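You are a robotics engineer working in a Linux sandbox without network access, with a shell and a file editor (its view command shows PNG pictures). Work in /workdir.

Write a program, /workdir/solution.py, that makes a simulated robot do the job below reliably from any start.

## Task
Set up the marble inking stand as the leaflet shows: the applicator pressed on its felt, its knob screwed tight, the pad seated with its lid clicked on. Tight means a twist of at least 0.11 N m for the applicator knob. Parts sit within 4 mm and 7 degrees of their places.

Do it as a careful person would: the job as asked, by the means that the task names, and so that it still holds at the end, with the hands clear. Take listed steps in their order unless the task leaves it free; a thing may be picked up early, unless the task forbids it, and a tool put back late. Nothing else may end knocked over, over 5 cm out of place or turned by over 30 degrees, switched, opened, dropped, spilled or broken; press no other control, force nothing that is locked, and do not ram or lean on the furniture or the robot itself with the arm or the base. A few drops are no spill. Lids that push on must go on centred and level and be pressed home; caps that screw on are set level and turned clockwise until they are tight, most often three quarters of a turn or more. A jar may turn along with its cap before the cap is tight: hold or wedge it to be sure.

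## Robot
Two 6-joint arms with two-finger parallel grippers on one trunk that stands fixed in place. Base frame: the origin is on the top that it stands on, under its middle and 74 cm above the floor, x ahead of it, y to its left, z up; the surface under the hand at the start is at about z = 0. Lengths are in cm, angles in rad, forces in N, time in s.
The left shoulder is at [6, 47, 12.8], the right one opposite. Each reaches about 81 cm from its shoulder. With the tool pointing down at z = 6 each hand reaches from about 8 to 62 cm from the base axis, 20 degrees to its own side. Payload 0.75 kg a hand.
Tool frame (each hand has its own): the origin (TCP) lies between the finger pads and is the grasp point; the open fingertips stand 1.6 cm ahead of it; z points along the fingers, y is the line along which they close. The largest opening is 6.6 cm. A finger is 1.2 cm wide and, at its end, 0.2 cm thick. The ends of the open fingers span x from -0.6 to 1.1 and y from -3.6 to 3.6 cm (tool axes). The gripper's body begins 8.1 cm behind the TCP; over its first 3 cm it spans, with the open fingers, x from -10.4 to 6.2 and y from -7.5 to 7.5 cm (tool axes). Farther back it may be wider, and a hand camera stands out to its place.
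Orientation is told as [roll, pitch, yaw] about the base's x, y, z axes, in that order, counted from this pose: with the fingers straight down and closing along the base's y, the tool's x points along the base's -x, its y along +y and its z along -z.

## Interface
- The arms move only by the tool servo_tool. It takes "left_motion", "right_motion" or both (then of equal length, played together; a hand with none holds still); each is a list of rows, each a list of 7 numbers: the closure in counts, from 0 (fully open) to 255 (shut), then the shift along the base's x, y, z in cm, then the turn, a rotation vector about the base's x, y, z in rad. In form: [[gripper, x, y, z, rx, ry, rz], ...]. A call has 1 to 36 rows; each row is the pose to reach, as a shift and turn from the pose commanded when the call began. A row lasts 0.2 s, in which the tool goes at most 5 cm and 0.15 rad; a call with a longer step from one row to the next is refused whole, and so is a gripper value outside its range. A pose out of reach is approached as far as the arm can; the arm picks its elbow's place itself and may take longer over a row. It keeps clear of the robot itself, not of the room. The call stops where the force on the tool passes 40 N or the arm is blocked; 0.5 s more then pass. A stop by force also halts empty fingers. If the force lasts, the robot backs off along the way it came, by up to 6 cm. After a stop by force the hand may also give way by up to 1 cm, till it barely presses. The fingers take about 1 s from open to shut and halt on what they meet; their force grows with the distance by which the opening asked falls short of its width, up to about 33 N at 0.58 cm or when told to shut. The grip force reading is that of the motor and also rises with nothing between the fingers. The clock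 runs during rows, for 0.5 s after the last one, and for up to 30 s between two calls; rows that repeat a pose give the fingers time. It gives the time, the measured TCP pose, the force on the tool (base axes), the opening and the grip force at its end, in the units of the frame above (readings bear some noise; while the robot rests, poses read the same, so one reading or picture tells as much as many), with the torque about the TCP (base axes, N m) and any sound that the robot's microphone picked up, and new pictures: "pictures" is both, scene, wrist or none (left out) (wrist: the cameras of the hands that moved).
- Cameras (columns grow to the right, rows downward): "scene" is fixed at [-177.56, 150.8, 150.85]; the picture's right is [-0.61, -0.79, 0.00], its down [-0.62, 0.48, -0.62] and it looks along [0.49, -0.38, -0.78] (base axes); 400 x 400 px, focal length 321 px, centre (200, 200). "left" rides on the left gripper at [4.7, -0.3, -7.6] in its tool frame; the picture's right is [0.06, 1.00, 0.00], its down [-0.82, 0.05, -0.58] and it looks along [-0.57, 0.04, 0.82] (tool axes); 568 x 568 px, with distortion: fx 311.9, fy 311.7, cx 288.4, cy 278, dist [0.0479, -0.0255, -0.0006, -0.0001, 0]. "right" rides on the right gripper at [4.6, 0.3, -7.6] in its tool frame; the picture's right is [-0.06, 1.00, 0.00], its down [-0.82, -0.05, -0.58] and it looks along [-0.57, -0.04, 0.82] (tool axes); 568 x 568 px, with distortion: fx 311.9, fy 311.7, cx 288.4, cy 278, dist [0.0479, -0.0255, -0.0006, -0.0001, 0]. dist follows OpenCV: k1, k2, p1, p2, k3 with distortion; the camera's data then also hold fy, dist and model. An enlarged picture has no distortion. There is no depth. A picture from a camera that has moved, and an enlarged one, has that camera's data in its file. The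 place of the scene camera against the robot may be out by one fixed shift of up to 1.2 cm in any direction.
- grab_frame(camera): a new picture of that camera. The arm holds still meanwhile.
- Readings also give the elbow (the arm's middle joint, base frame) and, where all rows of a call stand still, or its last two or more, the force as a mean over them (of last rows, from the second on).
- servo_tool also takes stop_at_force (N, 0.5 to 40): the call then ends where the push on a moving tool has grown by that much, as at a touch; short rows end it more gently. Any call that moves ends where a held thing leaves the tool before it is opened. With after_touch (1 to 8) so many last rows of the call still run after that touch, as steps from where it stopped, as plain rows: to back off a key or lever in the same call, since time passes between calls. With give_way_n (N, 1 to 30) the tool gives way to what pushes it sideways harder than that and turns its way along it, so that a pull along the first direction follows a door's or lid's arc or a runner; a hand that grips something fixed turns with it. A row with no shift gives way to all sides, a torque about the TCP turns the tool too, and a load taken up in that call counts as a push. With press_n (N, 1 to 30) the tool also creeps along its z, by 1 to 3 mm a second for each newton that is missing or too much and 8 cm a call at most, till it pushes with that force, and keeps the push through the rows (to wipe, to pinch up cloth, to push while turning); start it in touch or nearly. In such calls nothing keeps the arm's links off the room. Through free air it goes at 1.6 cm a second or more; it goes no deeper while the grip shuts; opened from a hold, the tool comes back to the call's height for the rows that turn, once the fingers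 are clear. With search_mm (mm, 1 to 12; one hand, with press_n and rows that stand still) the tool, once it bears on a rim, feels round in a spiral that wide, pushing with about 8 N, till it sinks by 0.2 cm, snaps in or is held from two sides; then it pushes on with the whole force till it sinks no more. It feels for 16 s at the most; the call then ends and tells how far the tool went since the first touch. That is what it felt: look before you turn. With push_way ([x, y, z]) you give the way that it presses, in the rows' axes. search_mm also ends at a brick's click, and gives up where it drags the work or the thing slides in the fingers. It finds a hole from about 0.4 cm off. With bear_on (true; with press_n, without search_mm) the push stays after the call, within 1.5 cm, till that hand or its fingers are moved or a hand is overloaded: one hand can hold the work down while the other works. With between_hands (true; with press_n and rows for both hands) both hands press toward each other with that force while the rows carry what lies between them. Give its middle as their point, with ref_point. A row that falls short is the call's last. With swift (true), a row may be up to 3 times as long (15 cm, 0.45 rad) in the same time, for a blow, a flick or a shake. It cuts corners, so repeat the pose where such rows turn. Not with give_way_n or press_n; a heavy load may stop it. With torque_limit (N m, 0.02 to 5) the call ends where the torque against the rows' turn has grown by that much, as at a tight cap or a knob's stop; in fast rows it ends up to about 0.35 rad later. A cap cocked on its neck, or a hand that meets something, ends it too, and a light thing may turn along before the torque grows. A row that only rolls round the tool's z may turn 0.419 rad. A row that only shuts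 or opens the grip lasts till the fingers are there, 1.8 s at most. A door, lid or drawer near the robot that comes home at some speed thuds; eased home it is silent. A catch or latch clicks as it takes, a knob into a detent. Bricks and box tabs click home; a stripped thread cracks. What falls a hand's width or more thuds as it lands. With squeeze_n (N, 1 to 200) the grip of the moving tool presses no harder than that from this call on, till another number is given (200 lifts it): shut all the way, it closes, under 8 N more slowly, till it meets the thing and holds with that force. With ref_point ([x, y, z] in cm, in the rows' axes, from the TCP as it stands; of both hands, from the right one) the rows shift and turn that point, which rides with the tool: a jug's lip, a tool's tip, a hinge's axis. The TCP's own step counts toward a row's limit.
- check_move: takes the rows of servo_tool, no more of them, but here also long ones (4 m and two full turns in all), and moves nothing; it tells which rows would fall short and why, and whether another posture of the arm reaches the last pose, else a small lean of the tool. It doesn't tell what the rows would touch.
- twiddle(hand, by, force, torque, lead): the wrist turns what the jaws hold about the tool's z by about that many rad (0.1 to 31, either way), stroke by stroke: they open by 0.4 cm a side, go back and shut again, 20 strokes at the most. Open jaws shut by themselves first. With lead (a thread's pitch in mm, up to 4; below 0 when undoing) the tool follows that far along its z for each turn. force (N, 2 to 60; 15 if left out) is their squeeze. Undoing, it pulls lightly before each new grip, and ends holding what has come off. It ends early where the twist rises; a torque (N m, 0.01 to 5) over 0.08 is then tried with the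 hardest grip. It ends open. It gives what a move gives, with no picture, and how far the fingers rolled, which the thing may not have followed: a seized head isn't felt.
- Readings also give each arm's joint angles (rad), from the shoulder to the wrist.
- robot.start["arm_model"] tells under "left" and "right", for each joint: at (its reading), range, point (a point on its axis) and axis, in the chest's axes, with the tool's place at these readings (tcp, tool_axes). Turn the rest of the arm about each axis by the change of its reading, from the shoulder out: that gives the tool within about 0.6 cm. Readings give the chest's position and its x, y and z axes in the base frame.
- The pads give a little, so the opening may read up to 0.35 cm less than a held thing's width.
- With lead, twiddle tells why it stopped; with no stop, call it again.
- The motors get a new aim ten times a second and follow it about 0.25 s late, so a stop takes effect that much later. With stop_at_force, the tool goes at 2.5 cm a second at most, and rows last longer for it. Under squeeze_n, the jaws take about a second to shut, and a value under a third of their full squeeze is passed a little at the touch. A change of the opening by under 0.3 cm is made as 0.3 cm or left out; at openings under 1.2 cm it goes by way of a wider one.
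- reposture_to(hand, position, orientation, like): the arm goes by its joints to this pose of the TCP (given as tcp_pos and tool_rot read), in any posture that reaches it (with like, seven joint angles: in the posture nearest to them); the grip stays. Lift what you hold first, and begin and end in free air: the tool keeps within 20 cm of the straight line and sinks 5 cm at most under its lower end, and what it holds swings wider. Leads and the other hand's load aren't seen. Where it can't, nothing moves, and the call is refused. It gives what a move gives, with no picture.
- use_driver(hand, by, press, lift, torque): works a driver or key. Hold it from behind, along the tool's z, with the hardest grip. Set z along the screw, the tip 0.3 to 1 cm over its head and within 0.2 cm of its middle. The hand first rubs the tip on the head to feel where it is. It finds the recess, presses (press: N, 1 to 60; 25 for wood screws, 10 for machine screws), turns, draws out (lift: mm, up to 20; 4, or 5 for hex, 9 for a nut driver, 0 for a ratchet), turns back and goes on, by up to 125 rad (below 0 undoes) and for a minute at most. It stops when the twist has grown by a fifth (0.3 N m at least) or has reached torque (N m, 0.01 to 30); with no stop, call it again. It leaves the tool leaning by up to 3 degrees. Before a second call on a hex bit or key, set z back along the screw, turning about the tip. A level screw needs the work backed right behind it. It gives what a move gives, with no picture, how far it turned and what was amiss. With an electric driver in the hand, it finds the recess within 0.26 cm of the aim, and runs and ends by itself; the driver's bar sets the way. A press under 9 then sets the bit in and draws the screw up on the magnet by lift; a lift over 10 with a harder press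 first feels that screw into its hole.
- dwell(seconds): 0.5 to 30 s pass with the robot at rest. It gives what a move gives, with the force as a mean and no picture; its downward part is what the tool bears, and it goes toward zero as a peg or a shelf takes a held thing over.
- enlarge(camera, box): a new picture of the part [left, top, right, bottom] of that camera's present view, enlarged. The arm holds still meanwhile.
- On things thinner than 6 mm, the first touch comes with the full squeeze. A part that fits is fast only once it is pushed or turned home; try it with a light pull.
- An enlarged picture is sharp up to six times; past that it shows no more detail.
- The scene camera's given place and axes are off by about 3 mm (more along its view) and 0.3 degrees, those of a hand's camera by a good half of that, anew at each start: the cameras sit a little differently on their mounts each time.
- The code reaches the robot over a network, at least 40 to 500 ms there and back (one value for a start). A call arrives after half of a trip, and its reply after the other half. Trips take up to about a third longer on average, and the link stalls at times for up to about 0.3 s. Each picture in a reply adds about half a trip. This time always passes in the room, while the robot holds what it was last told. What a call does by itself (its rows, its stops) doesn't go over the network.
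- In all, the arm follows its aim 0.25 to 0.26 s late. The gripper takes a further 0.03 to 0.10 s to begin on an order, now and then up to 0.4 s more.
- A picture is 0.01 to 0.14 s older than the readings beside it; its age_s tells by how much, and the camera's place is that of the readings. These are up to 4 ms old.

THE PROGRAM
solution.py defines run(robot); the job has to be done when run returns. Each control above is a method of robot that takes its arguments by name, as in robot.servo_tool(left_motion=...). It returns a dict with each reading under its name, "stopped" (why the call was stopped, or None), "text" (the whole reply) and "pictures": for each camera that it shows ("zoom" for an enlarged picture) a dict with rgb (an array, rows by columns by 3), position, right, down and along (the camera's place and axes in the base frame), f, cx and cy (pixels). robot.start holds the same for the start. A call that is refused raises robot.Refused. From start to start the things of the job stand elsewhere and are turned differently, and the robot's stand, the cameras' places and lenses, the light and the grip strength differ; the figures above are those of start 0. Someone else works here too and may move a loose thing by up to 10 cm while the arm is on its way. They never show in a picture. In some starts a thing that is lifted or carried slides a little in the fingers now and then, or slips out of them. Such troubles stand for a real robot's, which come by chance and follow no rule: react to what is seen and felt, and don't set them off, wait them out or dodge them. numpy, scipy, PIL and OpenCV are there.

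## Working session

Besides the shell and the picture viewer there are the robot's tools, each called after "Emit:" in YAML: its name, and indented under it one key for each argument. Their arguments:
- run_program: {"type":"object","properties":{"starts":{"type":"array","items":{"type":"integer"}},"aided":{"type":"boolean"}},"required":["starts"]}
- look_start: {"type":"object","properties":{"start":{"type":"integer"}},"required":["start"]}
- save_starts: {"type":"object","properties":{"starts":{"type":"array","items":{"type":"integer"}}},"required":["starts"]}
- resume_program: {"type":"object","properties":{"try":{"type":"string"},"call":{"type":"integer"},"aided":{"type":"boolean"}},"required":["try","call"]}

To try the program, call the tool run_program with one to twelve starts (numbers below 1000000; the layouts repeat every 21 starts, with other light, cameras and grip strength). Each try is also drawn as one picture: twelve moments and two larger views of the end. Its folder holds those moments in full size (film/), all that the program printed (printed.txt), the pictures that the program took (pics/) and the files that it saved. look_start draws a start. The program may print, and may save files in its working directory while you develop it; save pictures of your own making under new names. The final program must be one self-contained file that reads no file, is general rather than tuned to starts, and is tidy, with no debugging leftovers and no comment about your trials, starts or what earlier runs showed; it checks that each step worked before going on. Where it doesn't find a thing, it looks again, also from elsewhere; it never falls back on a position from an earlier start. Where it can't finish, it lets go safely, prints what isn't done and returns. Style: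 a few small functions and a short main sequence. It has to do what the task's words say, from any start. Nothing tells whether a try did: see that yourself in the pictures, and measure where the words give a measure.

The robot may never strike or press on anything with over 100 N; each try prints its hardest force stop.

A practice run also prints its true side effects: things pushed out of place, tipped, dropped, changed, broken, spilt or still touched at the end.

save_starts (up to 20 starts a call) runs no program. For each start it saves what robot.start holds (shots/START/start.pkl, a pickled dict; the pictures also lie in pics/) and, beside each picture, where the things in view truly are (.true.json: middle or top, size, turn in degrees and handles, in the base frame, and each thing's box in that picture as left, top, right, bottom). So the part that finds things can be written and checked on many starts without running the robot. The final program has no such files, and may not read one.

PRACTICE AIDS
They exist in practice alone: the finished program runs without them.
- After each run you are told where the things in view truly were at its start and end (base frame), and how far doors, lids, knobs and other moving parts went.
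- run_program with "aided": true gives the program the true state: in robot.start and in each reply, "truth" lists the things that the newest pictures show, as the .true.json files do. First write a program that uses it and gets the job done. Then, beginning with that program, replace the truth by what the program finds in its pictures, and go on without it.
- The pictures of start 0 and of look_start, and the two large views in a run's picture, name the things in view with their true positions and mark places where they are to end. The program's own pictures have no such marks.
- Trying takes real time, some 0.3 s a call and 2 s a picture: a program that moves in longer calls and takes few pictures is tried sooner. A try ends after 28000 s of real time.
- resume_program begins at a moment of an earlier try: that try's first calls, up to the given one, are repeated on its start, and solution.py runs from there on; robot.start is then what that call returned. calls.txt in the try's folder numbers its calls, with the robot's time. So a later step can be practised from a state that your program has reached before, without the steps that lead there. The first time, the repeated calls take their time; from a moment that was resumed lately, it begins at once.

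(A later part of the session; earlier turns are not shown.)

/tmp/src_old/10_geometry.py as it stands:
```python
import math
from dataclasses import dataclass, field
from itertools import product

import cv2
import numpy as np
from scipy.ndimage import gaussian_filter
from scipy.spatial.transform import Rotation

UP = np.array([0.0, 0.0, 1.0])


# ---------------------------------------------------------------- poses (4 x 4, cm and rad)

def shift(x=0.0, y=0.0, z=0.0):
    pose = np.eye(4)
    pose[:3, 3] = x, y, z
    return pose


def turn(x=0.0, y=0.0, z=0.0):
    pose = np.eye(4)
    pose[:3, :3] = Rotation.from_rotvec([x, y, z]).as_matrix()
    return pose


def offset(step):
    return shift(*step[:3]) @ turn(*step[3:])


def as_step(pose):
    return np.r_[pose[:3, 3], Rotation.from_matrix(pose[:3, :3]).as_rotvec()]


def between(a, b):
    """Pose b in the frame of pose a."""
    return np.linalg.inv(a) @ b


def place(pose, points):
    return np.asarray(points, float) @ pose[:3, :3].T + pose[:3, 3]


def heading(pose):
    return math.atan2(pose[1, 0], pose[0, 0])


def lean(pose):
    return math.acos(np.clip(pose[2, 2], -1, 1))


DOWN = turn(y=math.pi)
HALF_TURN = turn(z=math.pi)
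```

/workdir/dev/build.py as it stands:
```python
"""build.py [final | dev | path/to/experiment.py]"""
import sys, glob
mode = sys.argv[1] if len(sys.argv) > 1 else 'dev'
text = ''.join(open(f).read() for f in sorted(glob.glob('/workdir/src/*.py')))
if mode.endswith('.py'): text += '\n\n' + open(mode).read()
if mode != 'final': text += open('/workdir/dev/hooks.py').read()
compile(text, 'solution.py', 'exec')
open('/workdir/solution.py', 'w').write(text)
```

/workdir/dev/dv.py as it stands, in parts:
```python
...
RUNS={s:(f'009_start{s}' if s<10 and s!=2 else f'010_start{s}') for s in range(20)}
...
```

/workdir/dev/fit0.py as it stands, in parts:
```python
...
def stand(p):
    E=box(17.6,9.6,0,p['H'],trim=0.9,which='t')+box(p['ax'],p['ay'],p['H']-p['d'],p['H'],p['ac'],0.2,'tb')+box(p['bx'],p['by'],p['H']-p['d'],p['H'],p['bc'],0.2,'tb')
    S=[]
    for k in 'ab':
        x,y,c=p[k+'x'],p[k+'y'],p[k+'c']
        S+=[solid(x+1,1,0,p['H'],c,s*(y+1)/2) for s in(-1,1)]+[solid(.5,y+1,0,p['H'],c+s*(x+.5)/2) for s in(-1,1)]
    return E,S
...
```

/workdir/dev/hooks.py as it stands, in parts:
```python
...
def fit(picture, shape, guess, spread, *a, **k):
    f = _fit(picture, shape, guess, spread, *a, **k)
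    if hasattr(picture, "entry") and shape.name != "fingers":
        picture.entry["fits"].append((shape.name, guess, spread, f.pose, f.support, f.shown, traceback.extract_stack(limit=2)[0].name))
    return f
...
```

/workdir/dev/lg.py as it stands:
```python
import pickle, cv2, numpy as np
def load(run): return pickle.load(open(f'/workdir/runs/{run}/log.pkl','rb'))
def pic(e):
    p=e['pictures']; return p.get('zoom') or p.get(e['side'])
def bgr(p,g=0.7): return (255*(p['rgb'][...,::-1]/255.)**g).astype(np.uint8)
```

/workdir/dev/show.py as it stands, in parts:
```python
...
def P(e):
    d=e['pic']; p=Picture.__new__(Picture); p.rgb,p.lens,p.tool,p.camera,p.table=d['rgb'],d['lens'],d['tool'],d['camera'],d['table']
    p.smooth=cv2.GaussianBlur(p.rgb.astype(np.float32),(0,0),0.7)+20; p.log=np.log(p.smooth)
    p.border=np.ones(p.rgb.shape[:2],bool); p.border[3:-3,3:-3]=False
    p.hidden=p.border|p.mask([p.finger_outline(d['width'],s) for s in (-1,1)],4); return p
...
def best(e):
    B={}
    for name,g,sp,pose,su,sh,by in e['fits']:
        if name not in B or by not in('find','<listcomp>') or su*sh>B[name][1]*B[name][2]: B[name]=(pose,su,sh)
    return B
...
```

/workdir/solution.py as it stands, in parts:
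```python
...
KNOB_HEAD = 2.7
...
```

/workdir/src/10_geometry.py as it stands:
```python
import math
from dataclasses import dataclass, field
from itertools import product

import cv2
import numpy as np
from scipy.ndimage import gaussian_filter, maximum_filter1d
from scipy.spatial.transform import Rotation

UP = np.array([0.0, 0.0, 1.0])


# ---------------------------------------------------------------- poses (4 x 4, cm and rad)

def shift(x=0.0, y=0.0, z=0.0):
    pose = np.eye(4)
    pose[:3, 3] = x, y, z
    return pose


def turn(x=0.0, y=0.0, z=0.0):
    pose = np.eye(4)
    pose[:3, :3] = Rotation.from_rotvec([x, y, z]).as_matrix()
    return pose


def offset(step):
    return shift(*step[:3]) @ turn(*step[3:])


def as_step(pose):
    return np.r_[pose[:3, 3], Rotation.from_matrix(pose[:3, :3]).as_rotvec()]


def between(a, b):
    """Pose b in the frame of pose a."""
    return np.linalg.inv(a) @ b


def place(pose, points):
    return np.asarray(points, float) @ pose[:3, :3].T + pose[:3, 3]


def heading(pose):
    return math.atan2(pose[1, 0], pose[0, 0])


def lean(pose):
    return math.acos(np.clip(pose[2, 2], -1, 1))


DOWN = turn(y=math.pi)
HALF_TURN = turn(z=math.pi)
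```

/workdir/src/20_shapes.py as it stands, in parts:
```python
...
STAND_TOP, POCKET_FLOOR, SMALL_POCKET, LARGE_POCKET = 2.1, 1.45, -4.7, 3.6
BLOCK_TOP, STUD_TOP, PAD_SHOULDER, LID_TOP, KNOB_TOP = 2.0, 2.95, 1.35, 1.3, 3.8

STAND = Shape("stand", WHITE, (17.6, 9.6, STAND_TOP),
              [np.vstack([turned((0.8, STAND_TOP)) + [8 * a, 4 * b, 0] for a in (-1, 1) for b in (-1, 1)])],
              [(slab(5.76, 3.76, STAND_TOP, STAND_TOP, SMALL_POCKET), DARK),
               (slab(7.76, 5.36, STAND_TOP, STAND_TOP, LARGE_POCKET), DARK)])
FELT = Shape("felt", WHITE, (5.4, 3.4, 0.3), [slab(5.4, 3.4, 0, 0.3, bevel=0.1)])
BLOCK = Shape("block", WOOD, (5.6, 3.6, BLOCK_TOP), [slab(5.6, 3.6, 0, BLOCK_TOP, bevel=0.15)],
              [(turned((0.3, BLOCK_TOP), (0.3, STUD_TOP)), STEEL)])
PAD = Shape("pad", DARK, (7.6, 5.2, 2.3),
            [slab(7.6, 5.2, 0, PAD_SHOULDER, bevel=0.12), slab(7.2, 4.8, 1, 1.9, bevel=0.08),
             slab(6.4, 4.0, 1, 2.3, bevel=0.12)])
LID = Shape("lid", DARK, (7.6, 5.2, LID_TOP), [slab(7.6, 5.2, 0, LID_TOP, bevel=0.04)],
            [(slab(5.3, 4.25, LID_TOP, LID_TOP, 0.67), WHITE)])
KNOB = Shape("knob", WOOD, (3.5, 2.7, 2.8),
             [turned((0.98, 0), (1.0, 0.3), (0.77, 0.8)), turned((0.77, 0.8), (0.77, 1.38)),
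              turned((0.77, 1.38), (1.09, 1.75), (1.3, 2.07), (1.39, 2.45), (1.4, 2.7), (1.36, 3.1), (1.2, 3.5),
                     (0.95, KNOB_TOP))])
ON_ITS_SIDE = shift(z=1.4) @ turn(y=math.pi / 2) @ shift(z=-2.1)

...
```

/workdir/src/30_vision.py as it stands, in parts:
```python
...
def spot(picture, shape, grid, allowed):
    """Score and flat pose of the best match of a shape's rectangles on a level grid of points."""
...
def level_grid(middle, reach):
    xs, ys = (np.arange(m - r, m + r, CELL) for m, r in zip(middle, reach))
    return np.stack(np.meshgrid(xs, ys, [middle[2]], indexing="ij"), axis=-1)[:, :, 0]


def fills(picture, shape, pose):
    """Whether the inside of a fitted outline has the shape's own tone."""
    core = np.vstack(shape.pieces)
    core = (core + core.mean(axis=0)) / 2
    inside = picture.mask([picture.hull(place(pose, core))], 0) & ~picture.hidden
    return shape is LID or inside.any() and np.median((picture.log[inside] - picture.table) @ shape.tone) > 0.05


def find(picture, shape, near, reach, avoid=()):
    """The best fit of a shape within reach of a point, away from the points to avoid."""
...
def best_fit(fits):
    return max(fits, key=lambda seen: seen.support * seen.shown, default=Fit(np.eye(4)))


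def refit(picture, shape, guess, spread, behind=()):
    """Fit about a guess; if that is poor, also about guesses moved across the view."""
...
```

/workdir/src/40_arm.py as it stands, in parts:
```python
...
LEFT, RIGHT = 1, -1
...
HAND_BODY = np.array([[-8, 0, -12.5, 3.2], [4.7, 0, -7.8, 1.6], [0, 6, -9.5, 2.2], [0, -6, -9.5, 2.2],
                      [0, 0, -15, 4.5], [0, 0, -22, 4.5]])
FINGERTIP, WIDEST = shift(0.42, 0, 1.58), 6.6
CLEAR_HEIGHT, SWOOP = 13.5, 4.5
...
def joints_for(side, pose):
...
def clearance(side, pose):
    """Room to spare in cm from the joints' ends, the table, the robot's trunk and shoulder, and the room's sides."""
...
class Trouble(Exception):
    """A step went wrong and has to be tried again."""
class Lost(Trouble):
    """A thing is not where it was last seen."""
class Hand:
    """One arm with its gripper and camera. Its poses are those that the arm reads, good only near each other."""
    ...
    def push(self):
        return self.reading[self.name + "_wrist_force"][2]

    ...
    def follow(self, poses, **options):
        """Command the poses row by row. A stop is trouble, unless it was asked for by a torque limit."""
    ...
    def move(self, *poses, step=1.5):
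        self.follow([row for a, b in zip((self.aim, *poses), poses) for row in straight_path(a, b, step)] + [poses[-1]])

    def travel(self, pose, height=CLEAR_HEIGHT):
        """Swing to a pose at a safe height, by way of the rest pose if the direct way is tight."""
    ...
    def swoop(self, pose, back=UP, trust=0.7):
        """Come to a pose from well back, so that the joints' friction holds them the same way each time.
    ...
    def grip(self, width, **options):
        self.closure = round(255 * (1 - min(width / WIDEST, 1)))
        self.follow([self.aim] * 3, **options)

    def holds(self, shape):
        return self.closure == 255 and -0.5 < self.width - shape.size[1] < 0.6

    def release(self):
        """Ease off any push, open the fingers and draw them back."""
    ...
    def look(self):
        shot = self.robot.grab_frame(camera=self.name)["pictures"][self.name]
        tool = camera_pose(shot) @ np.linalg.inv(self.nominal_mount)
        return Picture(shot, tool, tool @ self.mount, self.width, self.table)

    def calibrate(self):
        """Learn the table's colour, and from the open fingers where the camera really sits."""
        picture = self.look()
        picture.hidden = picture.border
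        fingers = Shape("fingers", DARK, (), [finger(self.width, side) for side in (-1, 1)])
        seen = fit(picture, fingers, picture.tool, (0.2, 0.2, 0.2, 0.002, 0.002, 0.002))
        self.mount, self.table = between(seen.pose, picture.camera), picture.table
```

```bash
cd /workdir; cat > src/50_job.py <<'E'


# ---------------------------------------------------------------- finding things

SURVEY_VIEWS, SURVEY_HEIGHT = [(27, 25), (10, 25)], 32


class Bench:
    """The two hands, where each thing was last seen, and the parts that sit in the stand (in its frame)."""

    def __init__(self, robot):
        self.hands = [Hand(robot, LEFT), Hand(robot, RIGHT)]
        self.known, self.seated = {}, {}
        self.troubles, self.random = 0, np.random.default_rng(0)

    def on_stand(self, stand):
        return [(shape, stand @ pose) for shape, pose in self.seated.items() if shape is not FELT]

    def choose(self, options, merit):
        """The best of the options; after trouble also near-best ones, so that a retry differs."""
        return max(options, key=lambda option: merit(option) + 0.3 * min(self.troubles, 3) * self.random.random())


def survey(bench):
    """Look over the whole table with both hands and note roughly where the loose things lie."""
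    pictures = []
    for hand in bench.hands:
        for x, y in SURVEY_VIEWS + min(bench.troubles, 1) * bench.random.uniform(-4, 3, (2, 2)):
            hand.travel(shift(x, y * hand.side, SURVEY_HEIGHT) @ turn(y=0.2) @ DOWN)
            if hand.table is None:
                hand.calibrate()
            pictures.append(hand.look())
        hand.travel(hand.rest)
    grid = level_grid((12, 0, 1.7), (28, 52))
    allowed = (np.hypot(grid[..., 0], grid[..., 1]) > 8) & (np.hypot(grid[..., 0] - 6, abs(grid[..., 1]) - 47) > 10.5)
    for shape in (STAND, LID, PAD, BLOCK, FELT, KNOB):
        if shape not in bench.seated:
            score, flat = max((spot(picture, shape, grid, allowed) for picture in pictures), key=lambda found: found[0])
            bench.known[shape] = shift(z=-1.5) @ flat
            allowed &= (abs(place(np.linalg.inv(flat), grid)[..., :2]) > np.array(shape.size[:2]) / 2 + 1.2).any(axis=-1)


def reach_ahead(tool):
    return (place(tool, HAND_BODY[:, :3])[:, 0] + HAND_BODY[:, 3]).max()


def comfort(hand, *tools):
    """How well tool poses suit the arm: room to spare first, then a hand that stays near and little wrist roll."""
    room = min(clearance(hand.side, tool) for tool in tools)
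    ahead = max(reach_ahead(tool) for tool in tools)
    return 2 * min(room, 2) - 0.2 * max(0, ahead - 30) - 0.1 * abs(joints_for(hand.side, tools[0])[5])


def middle(shape, pose):
    return place(pose, [0, 0, KNOB_MIDDLE if shape is KNOB else 0])


def doubt(shape, cm):
    """The spread of a pose that is known to about so many cm."""
    return np.array([1, 1, 1, 0.2, 0.2, 1e-3 if shape is KNOB else 0.15]) * cm


def look_over(bench, hand, point, headings, height):
    views = [shift(*point[:2], 1) @ turn(z=angle) @ turn(roll, pitch) @ DOWN @ shift(1.5, 0, -height)
             for angle, pitch, roll in product(headings, (0, 0.3, -0.3), (0, 0.3, -0.3))]
    hand.travel(bench.choose(views, lambda view: comfort(hand, view) - 3 * lean(view @ DOWN)))
    return hand.look()


def study_stand(bench, hand):
    """Find the stand from right above it, as this hand reads it."""
    pose = bench.known[STAND]
    for _ in range(3):
        picture = look_over(bench, hand, pose[:3, 3], heading(pose) + np.array([0.5, -0.5]) * math.pi, 14)
        guesses = [pose, find(picture, STAND, pose[:3, 3], 12).pose]
        seen = best_fit(fit(picture, STAND, guess @ flip, (0.5, 0.5, 0.5, 0.05, 0.05, 0.05), bench.on_stand(guess @ flip))
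                        for guess in guesses for flip in (np.eye(4), HALF_TURN))
        if seen.support < 0.7:
            break
        pose = hand.stand = bench.known[STAND] = seen.pose
        if np.linalg.norm(between(picture.tool, pose)[:2, 3] - [-1.5, 0]) < 3:
            return
    raise Lost("the stand is not to be seen")


def track_stand(bench, hand, picture, cm=0.3):
    """Renew the stand's pose from a picture that shows part of it."""
    behind = bench.on_stand(hand.stand) + ([(hand.load, picture.tool @ hand.held)] if hand.load else [])
    seen = refit(picture, STAND, hand.stand, np.array([1, 1, 1, 0.04, 0.04, 0.06]) * cm, behind)
    if seen.support < 0.6:
        raise Trouble("the stand is not where it was")
    hand.stand = bench.known[STAND] = seen.pose


def locate(bench, hand, shape):
    """Find a part from right above it: where it was last seen, round about there, or else on the stand."""
    pose = bench.known[shape]
    pockets = place(hand.stand, [[SMALL_POCKET, 0, 0], [LARGE_POCKET, 0, 0]])
    elsewhere = [hand.stand]
    for _ in range(5):
        point = middle(shape, pose)
        headings = np.arange(8) * math.pi / 4 if shape is KNOB else heading(pose) + np.array([0, math.pi])
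        picture = look_over(bench, hand, point, headings, 12)
        avoid = [pocket for pocket in pockets if np.linalg.norm((pocket - middle(shape, bench.known[shape]))[:2]) > 3]
        seen = find(picture, shape, point, 4, avoid)
        if seen.support < 0.75:
            seen = best_fit([seen, find(picture, shape, point, 13, avoid)])
        if seen.support > 0.55:
            pose = bench.known[shape] = seen.pose
            if seen.shown > 0.85 and np.linalg.norm((middle(shape, pose) - point)[:2]) < 2.5:
                return pose
        elif elsewhere:
            pose = elsewhere.pop()
        else:
            break
    raise Lost(f"the {shape.name} is not to be found")


# ---------------------------------------------------------------- taking

@dataclass
class Handling:
    """How a part is held and put in; lengths in cm."""
    seat: np.ndarray    # its place in the stand's frame
    tips: float         # height of the fingertips over its underside
    rim: float          # height over the seat at which it can first catch on something
    play: float         # how closely it has to be lined up
    aside: tuple        # step (tool axes) that shows it against a plain background
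    squeeze: float = 200
    press: tuple = ()


HANDLING = {
    FELT: Handling(shift(SMALL_POCKET, 0, POCKET_FLOOR), -0.15, 0.7, 0.08, (0, 8), squeeze=4),
    BLOCK: Handling(shift(SMALL_POCKET, 0, POCKET_FLOOR + 0.3), 0.8, 0.4, 0.055, (0.8, 0), press=(22,)),
    KNOB: Handling(shift(SMALL_POCKET, 0, POCKET_FLOOR + 0.3 + BLOCK_TOP), 1.65, STUD_TOP - BLOCK_TOP, 0.06, (0, 5)),
    PAD: Handling(shift(LARGE_POCKET, 0, POCKET_FLOOR), 0.85, 0.65, 0.055, (1.0, 0)),
    LID: Handling(shift(LARGE_POCKET, 0, POCKET_FLOOR + PAD_SHOULDER), 0.45, 0.65, 0.06, (1.2, 0), press=(18, 28)),
}


def flat_grasps(shape):
    """Tool poses in a flat part's frame."""
    return [turn(z=flip) @ shift(-0.4, 0, HANDLING[shape].tips) @ turn(y=pitch) @ DOWN @ np.linalg.inv(FINGERTIP)
            for pitch, flip in product((0, 0.15, -0.15, 0.3, -0.3, 0.45, -0.45), (0, math.pi))]


def side_grasps(slants, flips=(0,)):
    """Tool poses on the head of a lying knob; the tool leans toward the knob's top by a slant."""
    return [shift(z=KNOB_HEAD) @ turn(z=roll) @ turn(y=slant - math.pi / 2) @ turn(z=flip) @ DOWN @ shift(z=0.75)
            @ np.linalg.inv(FINGERTIP) for slant, flip, roll in product(slants, flips, (0, 0.25, -0.25))]


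def top_grasp(spin=0.0):
    return shift(z=HANDLING[KNOB].tips + FINGERTIP[2, 3]) @ turn(z=spin) @ DOWN


def grasp_merit(hand, tool):
    return comfort(hand, tool, tool @ shift(z=-7)) - 3 * lean(tool @ DOWN)


def take(bench, hand, shape, pose, grasps):
    """Close in on a part while watching it, grip it and lift it."""
    grasp = bench.choose(grasps, lambda option: grasp_merit(hand, pose @ option))
    hand.travel(pose @ grasp @ shift(z=-7 - SWOOP))
    for back, cm in ((7, 0.7), (3.5, 0.4), (0, 0.2), (0, 0.2), (0, 0.2)):
        if back == 3.5:
            hand.grip(shape.size[1] + 2)
        hand.swoop(pose @ grasp @ shift(z=-back), -(pose @ grasp)[:3, 2])
        picture = hand.look()
        seen = refit(picture, shape, pose, doubt(shape, cm))
        if seen.support < 0.45 or not fills(picture, shape, seen.pose):
            raise Trouble(f"the {shape.name} has moved")
        pose = bench.known[shape] = seen.pose
        if np.abs(between(pose @ grasp, picture.tool)[:3, 3]).max() < 0.15:
            break
    hand.grip(0, squeeze_n=HANDLING[shape].squeeze)
    if not hand.holds(shape):
        raise Trouble(f"the fingers missed the {shape.name}")
    hand.load, hand.held, hand.sounds = shape, between(picture.tool, pose), ""
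    hand.move(shift(z=5) @ hand.aim)
    check_hold(hand, 0.3)


def check_hold(hand, cm):
    """See how the part now sits in the fingers."""
    shape, picture = hand.load, hand.look()
    seen = fit(picture, shape, picture.tool @ hand.held, doubt(shape, cm))
    if seen.support < 0.65:
        seen = best_fit([seen, fit(picture, shape, picture.tool @ hand.held, doubt(shape, 0.8))])
    if seen.support < 0.45 or not hand.holds(shape):
        raise Trouble(f"the {shape.name} has slipped in the fingers")
    hand.held = between(picture.tool, seen.pose)


# ---------------------------------------------------------------- placing

HOVER = 0.25


def tool_at(hand, goal):
    """The tool pose that brings the held part to a pose in the stand's frame."""
    return hand.stand @ goal @ np.linalg.inv(hand.held)


def carry(bench, hand, tool):
    hand.travel(tool, CLEAR_HEIGHT - 1 if KNOB in bench.seated else CLEAR_HEIGHT - 4)


def miss_of(bench, hand, goal, cm=0.3):
    """Look at the stand and tell by how much the held part misses a pose in its frame."""
    picture = hand.look()
    track_stand(bench, hand, picture, cm)
    return as_step(between(hand.stand @ goal, picture.tool @ hand.held))


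def line_up(bench, hand, seat):
    """Let the held part hover just over its seat, closely enough in line to go in."""
    shape, how = hand.load, HANDLING[hand.load]
    extra = 1.5
    for attempt in range(12):
        hover = shift(z=how.rim + HOVER + extra) @ seat
        above = shift(z=SWOOP - extra) @ tool_at(hand, hover)
        hand.move(above, above @ shift(*how.aside))
        check_hold(hand, 0.15)
        hand.swoop(tool_at(hand, hover), hand.stand[:3, 2])
        miss = miss_of(bench, hand, hover, 0.5 if extra else 0.3)
        sideways = abs(miss[:2]) + (shape is not KNOB) * abs(miss[5]) * np.array(shape.size[1::-1]) / 2
        if not extra and sideways.max() < how.play + 0.005 * attempt and abs(miss[2]) < HOVER:
            return
        extra = 0
    raise Trouble(f"the {shape.name} would not line up")


def insert(bench, hand, seat, depth):
    """Lower the held part into its seat, until it stands no higher than depth over it."""
    how = HANDLING[hand.load]
    carry(bench, hand, shift(z=SWOOP + 2) @ tool_at(hand, seat))
    for _ in range(6):
        line_up(bench, hand, seat)
        if hand.load is FELT:
            return
        hand.move(shift(*-(how.rim + HOVER + 0.2) * hand.stand[:3, 2]) @ hand.aim, step=0.4)
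        if miss_of(bench, hand, seat)[2] < depth:
            return
    raise Trouble(f"the {hand.load.name} would not go in")


def press(hand, shape):
    """Press a part home: the block with a firm push, the lid until it clicks."""
    for force in HANDLING[shape].press:
        hand.follow([hand.aim] * 12, press_n=force)
        if "snap" in hand.sounds or "click" in hand.sounds if shape is LID else hand.push > 0.6 * force:
            return
    if HANDLING[shape].press:
        raise Trouble(f"the {shape.name} did not go home")


def inspect(bench, hand, shape, seat):
    """See that a part that was let go sits in its seat."""
    bench.known[shape] = hand.stand @ seat
    picture = hand.look()
    seen = refit(picture, shape, hand.stand @ seat, doubt(shape, 0.2))
    bench.seated[shape] = seat
    try:
        track_stand(bench, hand, picture)
    finally:
        del bench.seated[shape]
    miss = as_step(between(hand.stand @ seat, seen.pose))
    if seen.support < 0.5 or np.linalg.norm(miss[:3]) > 0.4 or np.linalg.norm(miss[3:]) > 0.12:
        raise Trouble(f"the {shape.name} does not sit in its place")
    bench.seated[shape] = seat


def fit_flat(bench, hand, shape):
    """Felt, block, pad or lid: take it, put it in with the camera over the stand's near end, press, let go."""
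    take(bench, hand, shape, locate(bench, hand, shape), flat_grasps(shape))

    def merit(option):
        tool = tool_at(hand, option)
        return comfort(hand, tool) + np.sign(option[0, 3] * between(hand.stand, tool)[0, 0])

    seat = max((HANDLING[shape].seat @ flip for flip in (np.eye(4), HALF_TURN)), key=merit)
    insert(bench, hand, seat, 0.25 if shape is not LID else 0.7)
    press(hand, shape)
    hand.release()
    inspect(bench, hand, shape, seat)


# ---------------------------------------------------------------- the knob

SPINS = [turn(z=angle) for angle in np.arange(24) * math.pi / 12]
STEEP = (0.6, 0.7)
PITCH, TIGHT, ROLL_FRICTION = 0.1, 0.16, 0.04


def set_down(bench, hand, goal):
    """Put the held knob down at a pose in the stand's frame."""
    carry(bench, hand, shift(z=3) @ tool_at(hand, goal) @ shift(z=-9))
    for back, cm in ((9, 0.8), (4, 0.4), (0, 0.3)):
        check_hold(hand, 0.2)
        hand.swoop(shift(z=1.5) @ tool_at(hand, goal) @ shift(z=-back))
        miss_of(bench, hand, goal, cm)
    hand.swoop(tool_at(hand, shift(z=-0.1) @ goal), trust=0)
    hand.release()
    bench.known[KNOB] = hand.stand @ goal


def turn_knob_up(bench, hand, pose):
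    """Stand the lying knob up in the empty large pocket; if it lies awkwardly, first lay it there a better way."""
    floor, block = HANDLING[PAD].seat, hand.stand @ HANDLING[BLOCK].seat
    if max(comfort(hand, pose @ grasp, pose @ grasp @ shift(z=-7)) for grasp in side_grasps(STEEP)) > 2:
        take(bench, hand, KNOB, pose, side_grasps(STEEP))
        goals = [floor @ spin for spin in SPINS]
        merit = lambda goal: 0.1 * np.linalg.norm(between(block, tool_at(hand, goal) @ shift(z=-5))[:2, 3])
    else:
        take(bench, hand, KNOB, pose, side_grasps((0, 0.2, -0.2, -0.4), (0, math.pi)))
        goals = [floor @ spin @ ON_ITS_SIDE for spin in SPINS]
        merit = lambda goal: comfort(hand, hand.stand @ goal @ side_grasps(STEEP)[0])
    set_down(bench, hand, bench.choose(goals, lambda goal: comfort(hand, tool_at(hand, goal)) + merit(goal)))


def rolled(hand, tool, spin):
    """The tool pose with the wrist rolled to an angle."""
    return tool @ turn(z=spin - joints_for(hand.side, tool)[5])


def free_roll(hand, tool):
    """First and last angle of the longest stretch over which the wrist has room to roll."""
    spins = np.arange(-2.8, 2.85, 0.1)
    free = [clearance(hand.side, rolled(hand, tool, spin)) > 1 and reach_ahead(rolled(hand, tool, spin)) < 36
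            for spin in spins]
    stretch = max((list(group) for ok, group in groupby(zip(spins, free), key=lambda pair: pair[1]) if ok), key=len)
    return stretch[0][0], stretch[-1][0]


def steady_twist(hand):
    readings = [hand.twist]
    for _ in range(4):
        hand.follow([hand.aim])
        readings.append(hand.twist)
    return np.mean(readings)


def tighten(hand, friction):
    """Turn on in small steps until the twist is well over what counts as tight; tells whether it got there."""
    for _ in range(10):
        twist = steady_twist(hand) - friction
        if twist > TIGHT:
            break
        hand.follow([hand.aim @ turn(z=0.06)])
    return twist > 0.85 * TIGHT


def screw(hand, seat, height):
    """Turn the knob, which stands by height over its seat, stroke by stroke until it is tight."""
    first, last = free_roll(hand, hand.stand @ seat @ top_grasp())
    frictions, turned_by = [ROLL_FRICTION], 0
    while turned_by < 2 * math.pi * (STUD_TOP - BLOCK_TOP) / PITCH:
        if not hand.holds(KNOB):
            down = max(0, height - PITCH * turned_by / (2 * math.pi))
            tool = rolled(hand, hand.stand @ shift(z=down) @ seat @ top_grasp(), first)
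            hand.travel(shift(z=SWOOP) @ tool, 0)
            hand.swoop(tool, hand.stand[:3, 2])
            hand.grip(0)
            if not hand.holds(KNOB):
                raise Trouble("the fingers missed the knob")
        stroke = last - 0.6 - joints_for(hand.side, hand.aim)[5]
        hand.follow([shift(z=-0.2 * part) @ hand.aim @ turn(z=stroke * part)
                     for part in np.linspace(0, 1, math.ceil(stroke / 0.2) + 1)[1:]], torque_limit=0.1)
        friction = np.median(frictions)
        if (hand.reading["stopped"] or hand.twist - friction > 0.08) and tighten(hand, friction):
            return
        frictions.append(hand.twist)
        turned_by += stroke
        hand.grip(KNOB.size[1] + 1.7)
    raise Trouble("the knob does not get tight")


def fit_knob(bench, hand, shape):
    """Stand the knob up, set it on the block's stud and screw it tight."""
    pose, seat = locate(bench, hand, shape), HANDLING[shape].seat
    for _ in range(3):
        if lean(pose) > 0.6:
            turn_knob_up(bench, hand, pose)
            pose = locate(bench, hand, shape)
    if lean(pose) > 0.6:
        raise Trouble("the knob does not stand up")
    away = between(hand.stand @ seat, pose)[:3, 3]
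    if np.linalg.norm(away[:2]) > 1.5:
        take(bench, hand, shape, hand.stand @ seat @ shift(*away), [top_grasp(k * math.pi / 2) for k in range(4)])
        tool = tool_at(hand, seat)
        start = between(hand.stand, rolled(hand, tool, free_roll(hand, tool)[0]) @ hand.held)
        insert(bench, hand, seat @ turn(z=heading(start)), STUD_TOP - BLOCK_TOP - 0.15)
        hand.load, bench.known[shape], away = None, hand.stand @ seat, 0.6 * UP
    screw(hand, seat, away[2])
    hand.release()
    inspect(bench, hand, shape, seat)


# ---------------------------------------------------------------- the job

STEPS = [(FELT, fit_flat, "the felt laid in the small pocket"),
         (BLOCK, fit_flat, "the applicator pressed on its felt"),
         (KNOB, fit_knob, "the knob screwed tight"),
         (PAD, fit_flat, "the pad seated in the large pocket"),
         (LID, fit_flat, "the lid clicked on")]
ATTEMPTS = 7


def let_go(bench, hand):
    """After trouble: put back what the hand still holds, or note where it was lost, and draw the hand back."""
    if hand.load and hand.holds(hand.load):
        tool = bench.known[hand.load] @ np.linalg.inv(hand.held)
        carry(bench, hand, shift(z=SWOOP) @ tool)
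        hand.swoop(tool, trust=0)
    elif hand.load:
        bench.known[hand.load] = shift(*hand.pose[:2, 3], 1) @ turn(z=heading(hand.pose))
    hand.release()


def persist(bench, shape, step):
    """Do one step with the nearer hand, trying again after trouble; tells whether it got done."""
    lost = not bench.known
    for bench.troubles in range(ATTEMPTS):
        try:
            for hand in bench.hands:
                if hand.closure:
                    let_go(bench, hand)
            if lost:
                survey(bench)
            hand, other = bench.hands if bench.known[shape][1, 3] > 0 else bench.hands[::-1]
            if not np.allclose(other.aim, other.rest):
                other.travel(other.rest)
            if hand.stand is None or bench.troubles:
                study_stand(bench, hand)
            step(bench, hand, shape)
            return True
        except (Trouble, hand_refusal(bench)) as trouble:
            print(f"{shape.name}: {trouble}")
            lost = isinstance(trouble, Lost) or not bench.known
    return False


def hand_refusal(bench):
    return bench.hands[0].robot.Refused


def run(robot):
    bench, undone = Bench(robot), list(STEPS)
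    while undone and persist(bench, *undone[0][:2]):
        undone.pop(0)
    for hand in bench.hands:
        with suppress(Trouble, robot.Refused):
            if hand.closure:
                let_go(bench, hand)
            hand.travel(hand.rest)
    print("Not done: " + ", ".join(text for *_, text in undone) if undone else "The inking stand is set up.")
E
python3 - <<'E'
p='/workdir/src/10_geometry.py'; s=open(p).read()
s=s.replace("from dataclasses","from contextlib import suppress\nfrom dataclasses").replace("import product","import groupby, product"); open(p,'w').write(s)
p='/workdir/src/20_shapes.py'; s=open(p).read()
s=s.replace("BLOCK_TOP, STUD_TOP, PAD_SHOULDER, LID_TOP, KNOB_TOP = 2.0, 2.95, 1.35, 1.3, 3.8\n","BLOCK_TOP, STUD_TOP, PAD_SHOULDER, LID_TOP = 2.0, 2.95, 1.35, 1.3\nKNOB_MIDDLE, KNOB_HEAD, KNOB_TOP = 2.1, 2.7, 3.8\n").replace("shift(z=-2.1)","shift(z=-KNOB_MIDDLE)").replace("0, BLOCK_TOP, bevel=0.15","0, BLOCK_TOP, bevel=0.08"); open(p,'w').write(s)
E
cat > /tmp/k4.py <<'E'
import sys; sys.path.insert(0,'/workdir/dev')
from dv import *
class H: pass
for s,r in RUNS.items():
    L=load(r); T={}
    for e in L:
        if e['tag']=='survey':
            for t in e['truth']: T[t['name']]=t
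    k=T['applicator knob']; pose=shift(*k['centre'])@turn(z=math.radians(k['yaw']))@turn(y=math.pi/2)@shift(z=-1.9)
    h=H(); h.side=1 if k['centre'][1]>0 else -1
    out=[]
    for P in (pose,shift(*k['centre'])@turn(z=math.radians(k['yaw'])+math.pi)@turn(y=math.pi/2)@shift(z=-1.9)):
        a=max(comfort(h,P@g,P@g@shift(z=-7)) for g in side_grasps(STEEP))
        b=max(comfort(h,P@g,P@g@shift(z=-7)) for g in side_grasps((0, 0.2, -0.2, -0.4), (0, math.pi)))
        out+=[round(a,1),round(b,1)]
    st=T['marble inking stand']; S=shift(*st['centre'][:2],0)@turn(z=math.radians(st['yaw']))
    print(s,out,np.array(free_roll(h,S@HANDLING[KNOB].seat@top_grasp())))
E
python3 /tmp/k4.py
```

```text
0 [np.float64(-4.9), np.float64(4.0), np.float64(2.0), np.float64(4.0)] [-2.8  1.4]
1 [np.float64(3.4), np.float64(3.9), np.float64(4.0), np.float64(3.9)] [-2.8  2.8]
2 [np.float64(2.1), np.float64(3.9), np.float64(3.9), np.float64(3.9)] [-2.8  2.8]
3 [np.float64(-6.5), np.float64(4.0), np.float64(4.0), np.float64(4.0)] [-2.8  2.8]
4 [np.float64(-0.3), np.float64(3.8), np.float64(2.5), np.float64(3.9)] [-2.8  1.2]
5 [np.float64(3.1), np.float64(3.9), np.float64(3.9), np.float64(4.0)] [-0.5  2.8]
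6 [np.float64(4.0), np.float64(3.9), np.float64(3.1), np.float64(3.9)] [-2.8  2.8]
7 [np.float64(2.9), np.float64(4.0), np.float64(0.8), np.float64(4.0)] [-2.4 -0.2]
8 [np.float64(3.9), np.float64(4.0), np.float64(2.9), np.float64(4.0)] [-2.8  0.8]
9 [np.float64(-5.8), np.float64(4.0), np.float64(4.0), np.float64(4.0)] [-1.5  2.8]
10 [np.float64(-2.4), np.float64(4.0), np.float64(2.6), np.float64(4.0)] [-2.8  2.8]
11 [np.float64(4.0), np.float64(4.0), np.float64(3.9), np.float64(4.0)] [-2.8  1.4]
12 [np.float64(3.9), np.float64(3.9), np.float64(4.0), np.float64(3.9)] [-2.8  1.4]
13 [np.float64(4.0), np.float64(4.0), np.float64(3.9), np.float64(4.0)] [-2.8  2.8]
14 [np.float64(3.6), np.float64(4.0), np.float64(-4.6), np.float64(4.0)] [-2.8  1.3]
15 [np.float64(-8.4), np.float64(4.0), np.float64(3.2), np.float64(4.0)] [-2.8  2.8]
16 [np.float64(3.9), np.float64(4.0), np.float64(4.0), np.float64(4.0)] [-2.8  2.8]
17 [np.float64(-6.0), np.float64(4.0), np.float64(4.0), np.float64(4.0)] [-2.8  2.8]
18 [np.float64(3.0), np.float64(3.9), np.float64(4.0), np.float64(3.9)] [-2.8  1.4]
19 [np.float64(4.0), np.float64(3.9), np.float64(2.9), np.float64(3.9)] [-2.8  2.8]
```

```bash
cd /workdir; df -h . | tail -1; du -sh runs; ls runs/015_start3/pics | head -8; ls runs/015_start3/pics | wc -l; head -20 runs/015_start3/calls.txt | cut -c1-150; cat runs/015_start3/pics/$(ls runs/015_start3/pics | grep json | sed -n 6p) | head -c 900
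```

```text
/dev/vda        252G  2.5G   79G   4% /
1.1G	runs
000_left.json
000_left.png
000_right.json
000_right.png
000_scene.json
000_scene.png
002_left.json
002_left.png
130
1 3.6 s servo_tool
2 4.0 s grab_frame
3 4.7 s grab_frame
4 9.5 s servo_tool
5 10.1 s grab_frame
6 14.6 s servo_tool
7 19.8 s servo_tool
8 20.2 s grab_frame
9 20.9 s grab_frame
10 25.7 s servo_tool
11 26.1 s grab_frame
12 30.5 s servo_tool
13 39.8 s servo_tool
14 40.3 s grab_frame
15 47.3 s servo_tool
16 47.7 s grab_frame
17 49.5 s servo_tool
18 52.1 s servo_tool
19 52.6 s grab_frame
20 55.4 s servo_tool
{"position": [7.08, 24.42, 40.47], "right": [-0.059, 0.998, 0.0244], "down": [0.9103, 0.0438, 0.4117], "along": [0.4098, 0.0464, -0.911], "f": 311.9, "cx": 288.4, "cy": 278.0, "fy": 311.7, "dist": [0.0479, -0.0255, -0.0006, -0.0001, 0], "model": "radial", "age_s": 0.121}
```

```bash
cd /workdir; cat > dev/hooks.py <<'E'


# ---------------------------------------------------------------- DEV HOOKS
import pickle, traceback, builtins, time
np.set_printoptions(precision=2, suppress=True, linewidth=200)
LOG, EVENTS, OUT = [], [], open("out.txt", "w")
def say(*a): builtins.print(f"[{len(LOG)}]", *a, file=OUT, flush=True)
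def print(*a): say("PRINT", *a); builtins.print(f"[{len(LOG)}]", *[str(x)[:150] for x in a])
class Spy:
    def __init__(s, robot): s.robot, s.start, s.Refused, s.n = robot, robot.start, robot.Refused, 0; s.last_truth = []
    def __getattr__(s, name):
        def call(**kw):
            r = getattr(s.robot, name)(**kw); s.n += 1
            if r.get('pictures') and 'truth' in r: s.last_truth = r['truth']
            LOG.append({"call": name, "n": s.n, "args": kw, **{k: v for k, v in r.items() if k != "pictures"}})
            if r.get('heard') or r.get('stopped'): say("  HEARD", r.get('heard'), "STOP", r.get('stopped'))
            return r
        return call
def _truth(hand, shape):
    for t in hand.robot.last_truth:
        if shape.name == t["name"].split()[-1]: return t
def _rel(hand, shape):
    t, s = _truth(hand, shape), _truth(hand, STAND)
    if not t or not s: return None
    p = (turn(z=-math.radians(s['yaw']))[:3, :3] @ (np.array(t['centre']) - [*s['centre'][:2], 0]))
    p[2] -= t['size'][2] / 2
    return np.r_[(p - HANDLING[shape].seat[:3, 3]) * 10, (t['yaw'] - s['yaw'] + 90) % 180 - 90, t['tilt']]
MM = np.array([10, 10, 10, 57.3, 57.3, 57.3])
def f1(a): return None if a is None else np.round(a, 1)
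_look = Hand.look
def _spy_look(self):
    p = _look(self); p.n = self.robot.n
    LOG[-1].update(pic=dict(jpg=cv2.imencode('.jpg', p.rgb, [cv2.IMWRITE_JPEG_QUALITY, 97, cv2.IMWRITE_JPEG_SAMPLING_FACTOR, cv2.IMWRITE_JPEG_SAMPLING_FACTOR_444])[1], lens=p.lens, tool=p.tool, camera=p.camera, table=p.table, width=self.width), fits=[], side=self.name,
                   by=traceback.extract_stack(limit=3)[1].name, load=self.load and self.load.name, held=self.held)
    p.entry = LOG[-1]; self.last_picture = p
    return p
Hand.look = _spy_look
def _log_fit(fn, label):
    def wrapped(picture, shape, guess, spread, *a, **k):
        f = fn(picture, shape, guess, spread, *a, **k)
        by = traceback.extract_stack(limit=2)[0].name
        if hasattr(picture, "entry") and shape.name != "fingers" and by not in ("refit", "find", "<listcomp>"):
            picture.entry["fits"].append((shape.name, guess, spread, f.pose, f.support, f.shown, by, [(s.name, p) for s, p in a[0]] if a and label != 'find' else []))
            if by == "take": say("   take", shape.name, "moved", f1(as_step(between(guess, f.pose)) * MM), f"su {f.support:.2f}/{f.shown:.2f}", "at", f1(between(picture.tool, f.pose)[:3, 3] * 10))
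            if by == "locate": say("  locate", shape.name, spread, f1(middle(shape, f.pose)), "lean", round(math.degrees(lean(f.pose))), f"su {f.support:.2f}/{f.shown:.2f}", [(t['centre'], t['tilt']) for t in picture.entry.get('truth', []) if t['name'].split()[-1] == shape.name])
        return f
    return wrapped
fit, refit, find = _log_fit(fit, 'fit'), _log_fit(refit, 'refit'), _log_fit(find, 'find')
def _last(hand, name):
    return max((f for f in hand.last_picture.entry['fits'] if f[0] == name), key=lambda f: f[4] * f[5], default=None)
def _wrap(name):
    def deco(after):
        fn = globals()[name]
        def wrapped(*a, **k):
            r = None
            try:
                r = fn(*a, **k); return r
            finally:
                try: after(r, *a, **k)
                except Exception as e: say("hook", name, repr(e))
        globals()[name] = wrapped
    return deco
@_wrap('miss_of')
def _(r, bench, hand, goal, cm=0):
    s = _last(hand, 'stand'); shape = hand.load; by = traceback.extract_stack(limit=3)[0].name
    est = as_step(between(hand.stand @ HANDLING[shape].seat, hand.last_picture.tool @ hand.held)) * MM
    tr = _rel(hand, shape)
    EVENTS.append(dict(kind=by, n=len(LOG), shape=shape.name, est=est, truth=tr, tool=between(hand.stand, hand.last_picture.tool), support=s[4]))
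    say("  ", by, f1(None if r is None else r * MM), f"st {s[4]:.2f}/{s[5]:.2f}", "est", f1(est[:3]), "true", f1(tr), "Fz", hand.push)
@_wrap('check_hold')
def _(r, hand, cm):
    s = _last(hand, hand.load.name); d = as_step(between(s[1], s[3])) * MM
    if cm > 0.25 or abs(d[:3]).max() > 1 or abs(d[3:]).max() > 2 or s[4] < 0.7: say("   hold", hand.load.name, f1(d), f"su {s[4]:.2f}/{s[5]:.2f}", "w", hand.width, "tips", f1(between(hand.held, FINGERTIP)[:3, 3] * 10))
@_wrap('study_stand')
def _(r, bench, hand):
    s = _last(hand, 'stand'); say("stand", hand.name, hand.stand is not None and f1(as_step(hand.stand)), s and f"{s[4]:.2f}/{s[5]:.2f}")
@_wrap('inspect')
def _(r, bench, hand, shape, seat):
    s = _last(hand, shape.name); est = as_step(between(hand.stand @ HANDLING[shape].seat @ (HALF_TURN if (hand.stand[:3,0] @ s[3][:3,0] < 0 and False) else np.eye(4)), s[3])) * MM
    miss = as_step(between(hand.stand @ seat, s[3])) * MM
    EVENTS.append(dict(kind='inspect', n=len(LOG), shape=shape.name, est=est, truth=_rel(hand, shape), tool=between(hand.stand, hand.last_picture.tool), support=s[4]))
    say("INSPECT", shape.name, f1(est[:3]), f1(miss[3:]), f"su {s[4]:.2f}/{s[5]:.2f}", "true", f1(_rel(hand, shape)))
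@_wrap('press')
def _(r, hand, shape):
    if HANDLING[shape].press: say("  press", hand.reading[hand.name + "_wrist_force"], hand.sounds)
@_wrap('steady_twist')
def _(r, hand): say("   twist", round(r, 3), "q7", round(joints_for(hand.side, hand.pose)[5], 2))
@_wrap('survey')
def _(r, bench): say("survey", {s.name: f1(p[:2, 3]).tolist() for s, p in bench.known.items()})
_follow = Hand.follow
def _spy_follow(self, poses, **options):
    room = min(clearance(self.side, p) for p in poses)
    if room < 0.3: say("   ROOM", round(room, 1), traceback.extract_stack(limit=4)[0].name, traceback.extract_stack(limit=4)[1].name)
    _follow(self, poses, **options)
    if 'torque_limit' in options: say("   stroke", len(poses), "Mz", round(self.twist, 2), "Fz", self.push, "w", self.width, "at", f1(between(self.stand @ HANDLING[KNOB].seat, self.pose)[:3, 3] * 10))
Hand.follow = _spy_follow
_run = run
def run(robot):
    t0 = time.time()
    try:
        _run(Spy(robot))
    except Exception:
        say(traceback.format_exc()); builtins.print(traceback.format_exc()[-600:])
    finally:
        say("real time", round(time.time() - t0), "cpu", round(time.process_time()))
        pickle.dump(LOG, open("log.pkl", "wb")); pickle.dump(EVENTS, open("events.pkl", "wb"))
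E
python3 - <<'E'
p='/workdir/dev/show.py'; s=open(p).read()
s=s.replace("p.rgb,p.lens,p.tool,p.camera,p.table=d['rgb'],","p.rgb,p.lens,p.tool,p.camera,p.table=(d['rgb'] if 'rgb' in d else cv2.imdecode(d['jpg'],1)),")
s=s.replace("for name,g,sp,pose,su,sh,by in e['fits']:\n        if name not in B or by not in('find','<listcomp>') or su*sh>B[name][1]*B[name][2]","for name,g,sp,pose,su,sh,by,*_ in e['fits']:\n        if name not in B or su*sh>B[name][1]*B[name][2]")
open(p,'w').write(s)
E
python3 dev/build.py dev; python3 -c "
import sys; sys.path.insert(0,'/workdir'); import os; os.chdir('/tmp'); import solution"
```

```text
(no output)
```

Emit:
run_program:
  starts: [3]
  aided: true

```text
start 3: the program ran to its end; ended at 739 s after 294 calls; force stops 0; side effects: none; picture: runs/020_start3/film.png
truly, at the start (base frame, cm): marble inking stand middle [20.2, -1.3, 1.1], turned -129.0 degrees; applicator block middle [28.4, 22.3, 2.0], turned 107.0 degrees; small solvent pad middle [12.3, -17.7, 2.0], turned -74.0 degrees; applicator parts board middle [16.6, 26.9, 0.8], turned -73.0 degrees; craft foil roll middle [68.0, -53.0, 7.5], turned 90.0 degrees; solvent pad board middle [15.7, -27.6, 0.4], turned -116.0 degrees; inking leaflet middle [46.9, -7.8, 13.3], turned -103.0 degrees
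truly, at the end (base frame, cm): marble inking stand middle [20.3, -1.4, 1.1], turned -129.0 degrees; white blending felt middle [23.2, 2.4, 1.6], turned -130.0 degrees; applicator block middle [23.2, 2.2, 3.2], turned 49.0 degrees; small solvent pad middle [18.0, -4.3, 2.6], turned -129.0 degrees; applicator knob middle [23.2, 2.2, 5.7], turned -119.0 degrees; solvent pad lid middle [18.0, -4.3, 3.5], turned 51.0 degrees; solvent pad board middle [15.7, -27.6, 0.4], turned -116.0 degrees; applicator parts board middle [16.6, 27.1, 0.8], turned -73.0 degrees; inking leaflet middle [46.9, -7.8, 13.3], turned -103.0 degrees
[294] The inking stand is set up.
```

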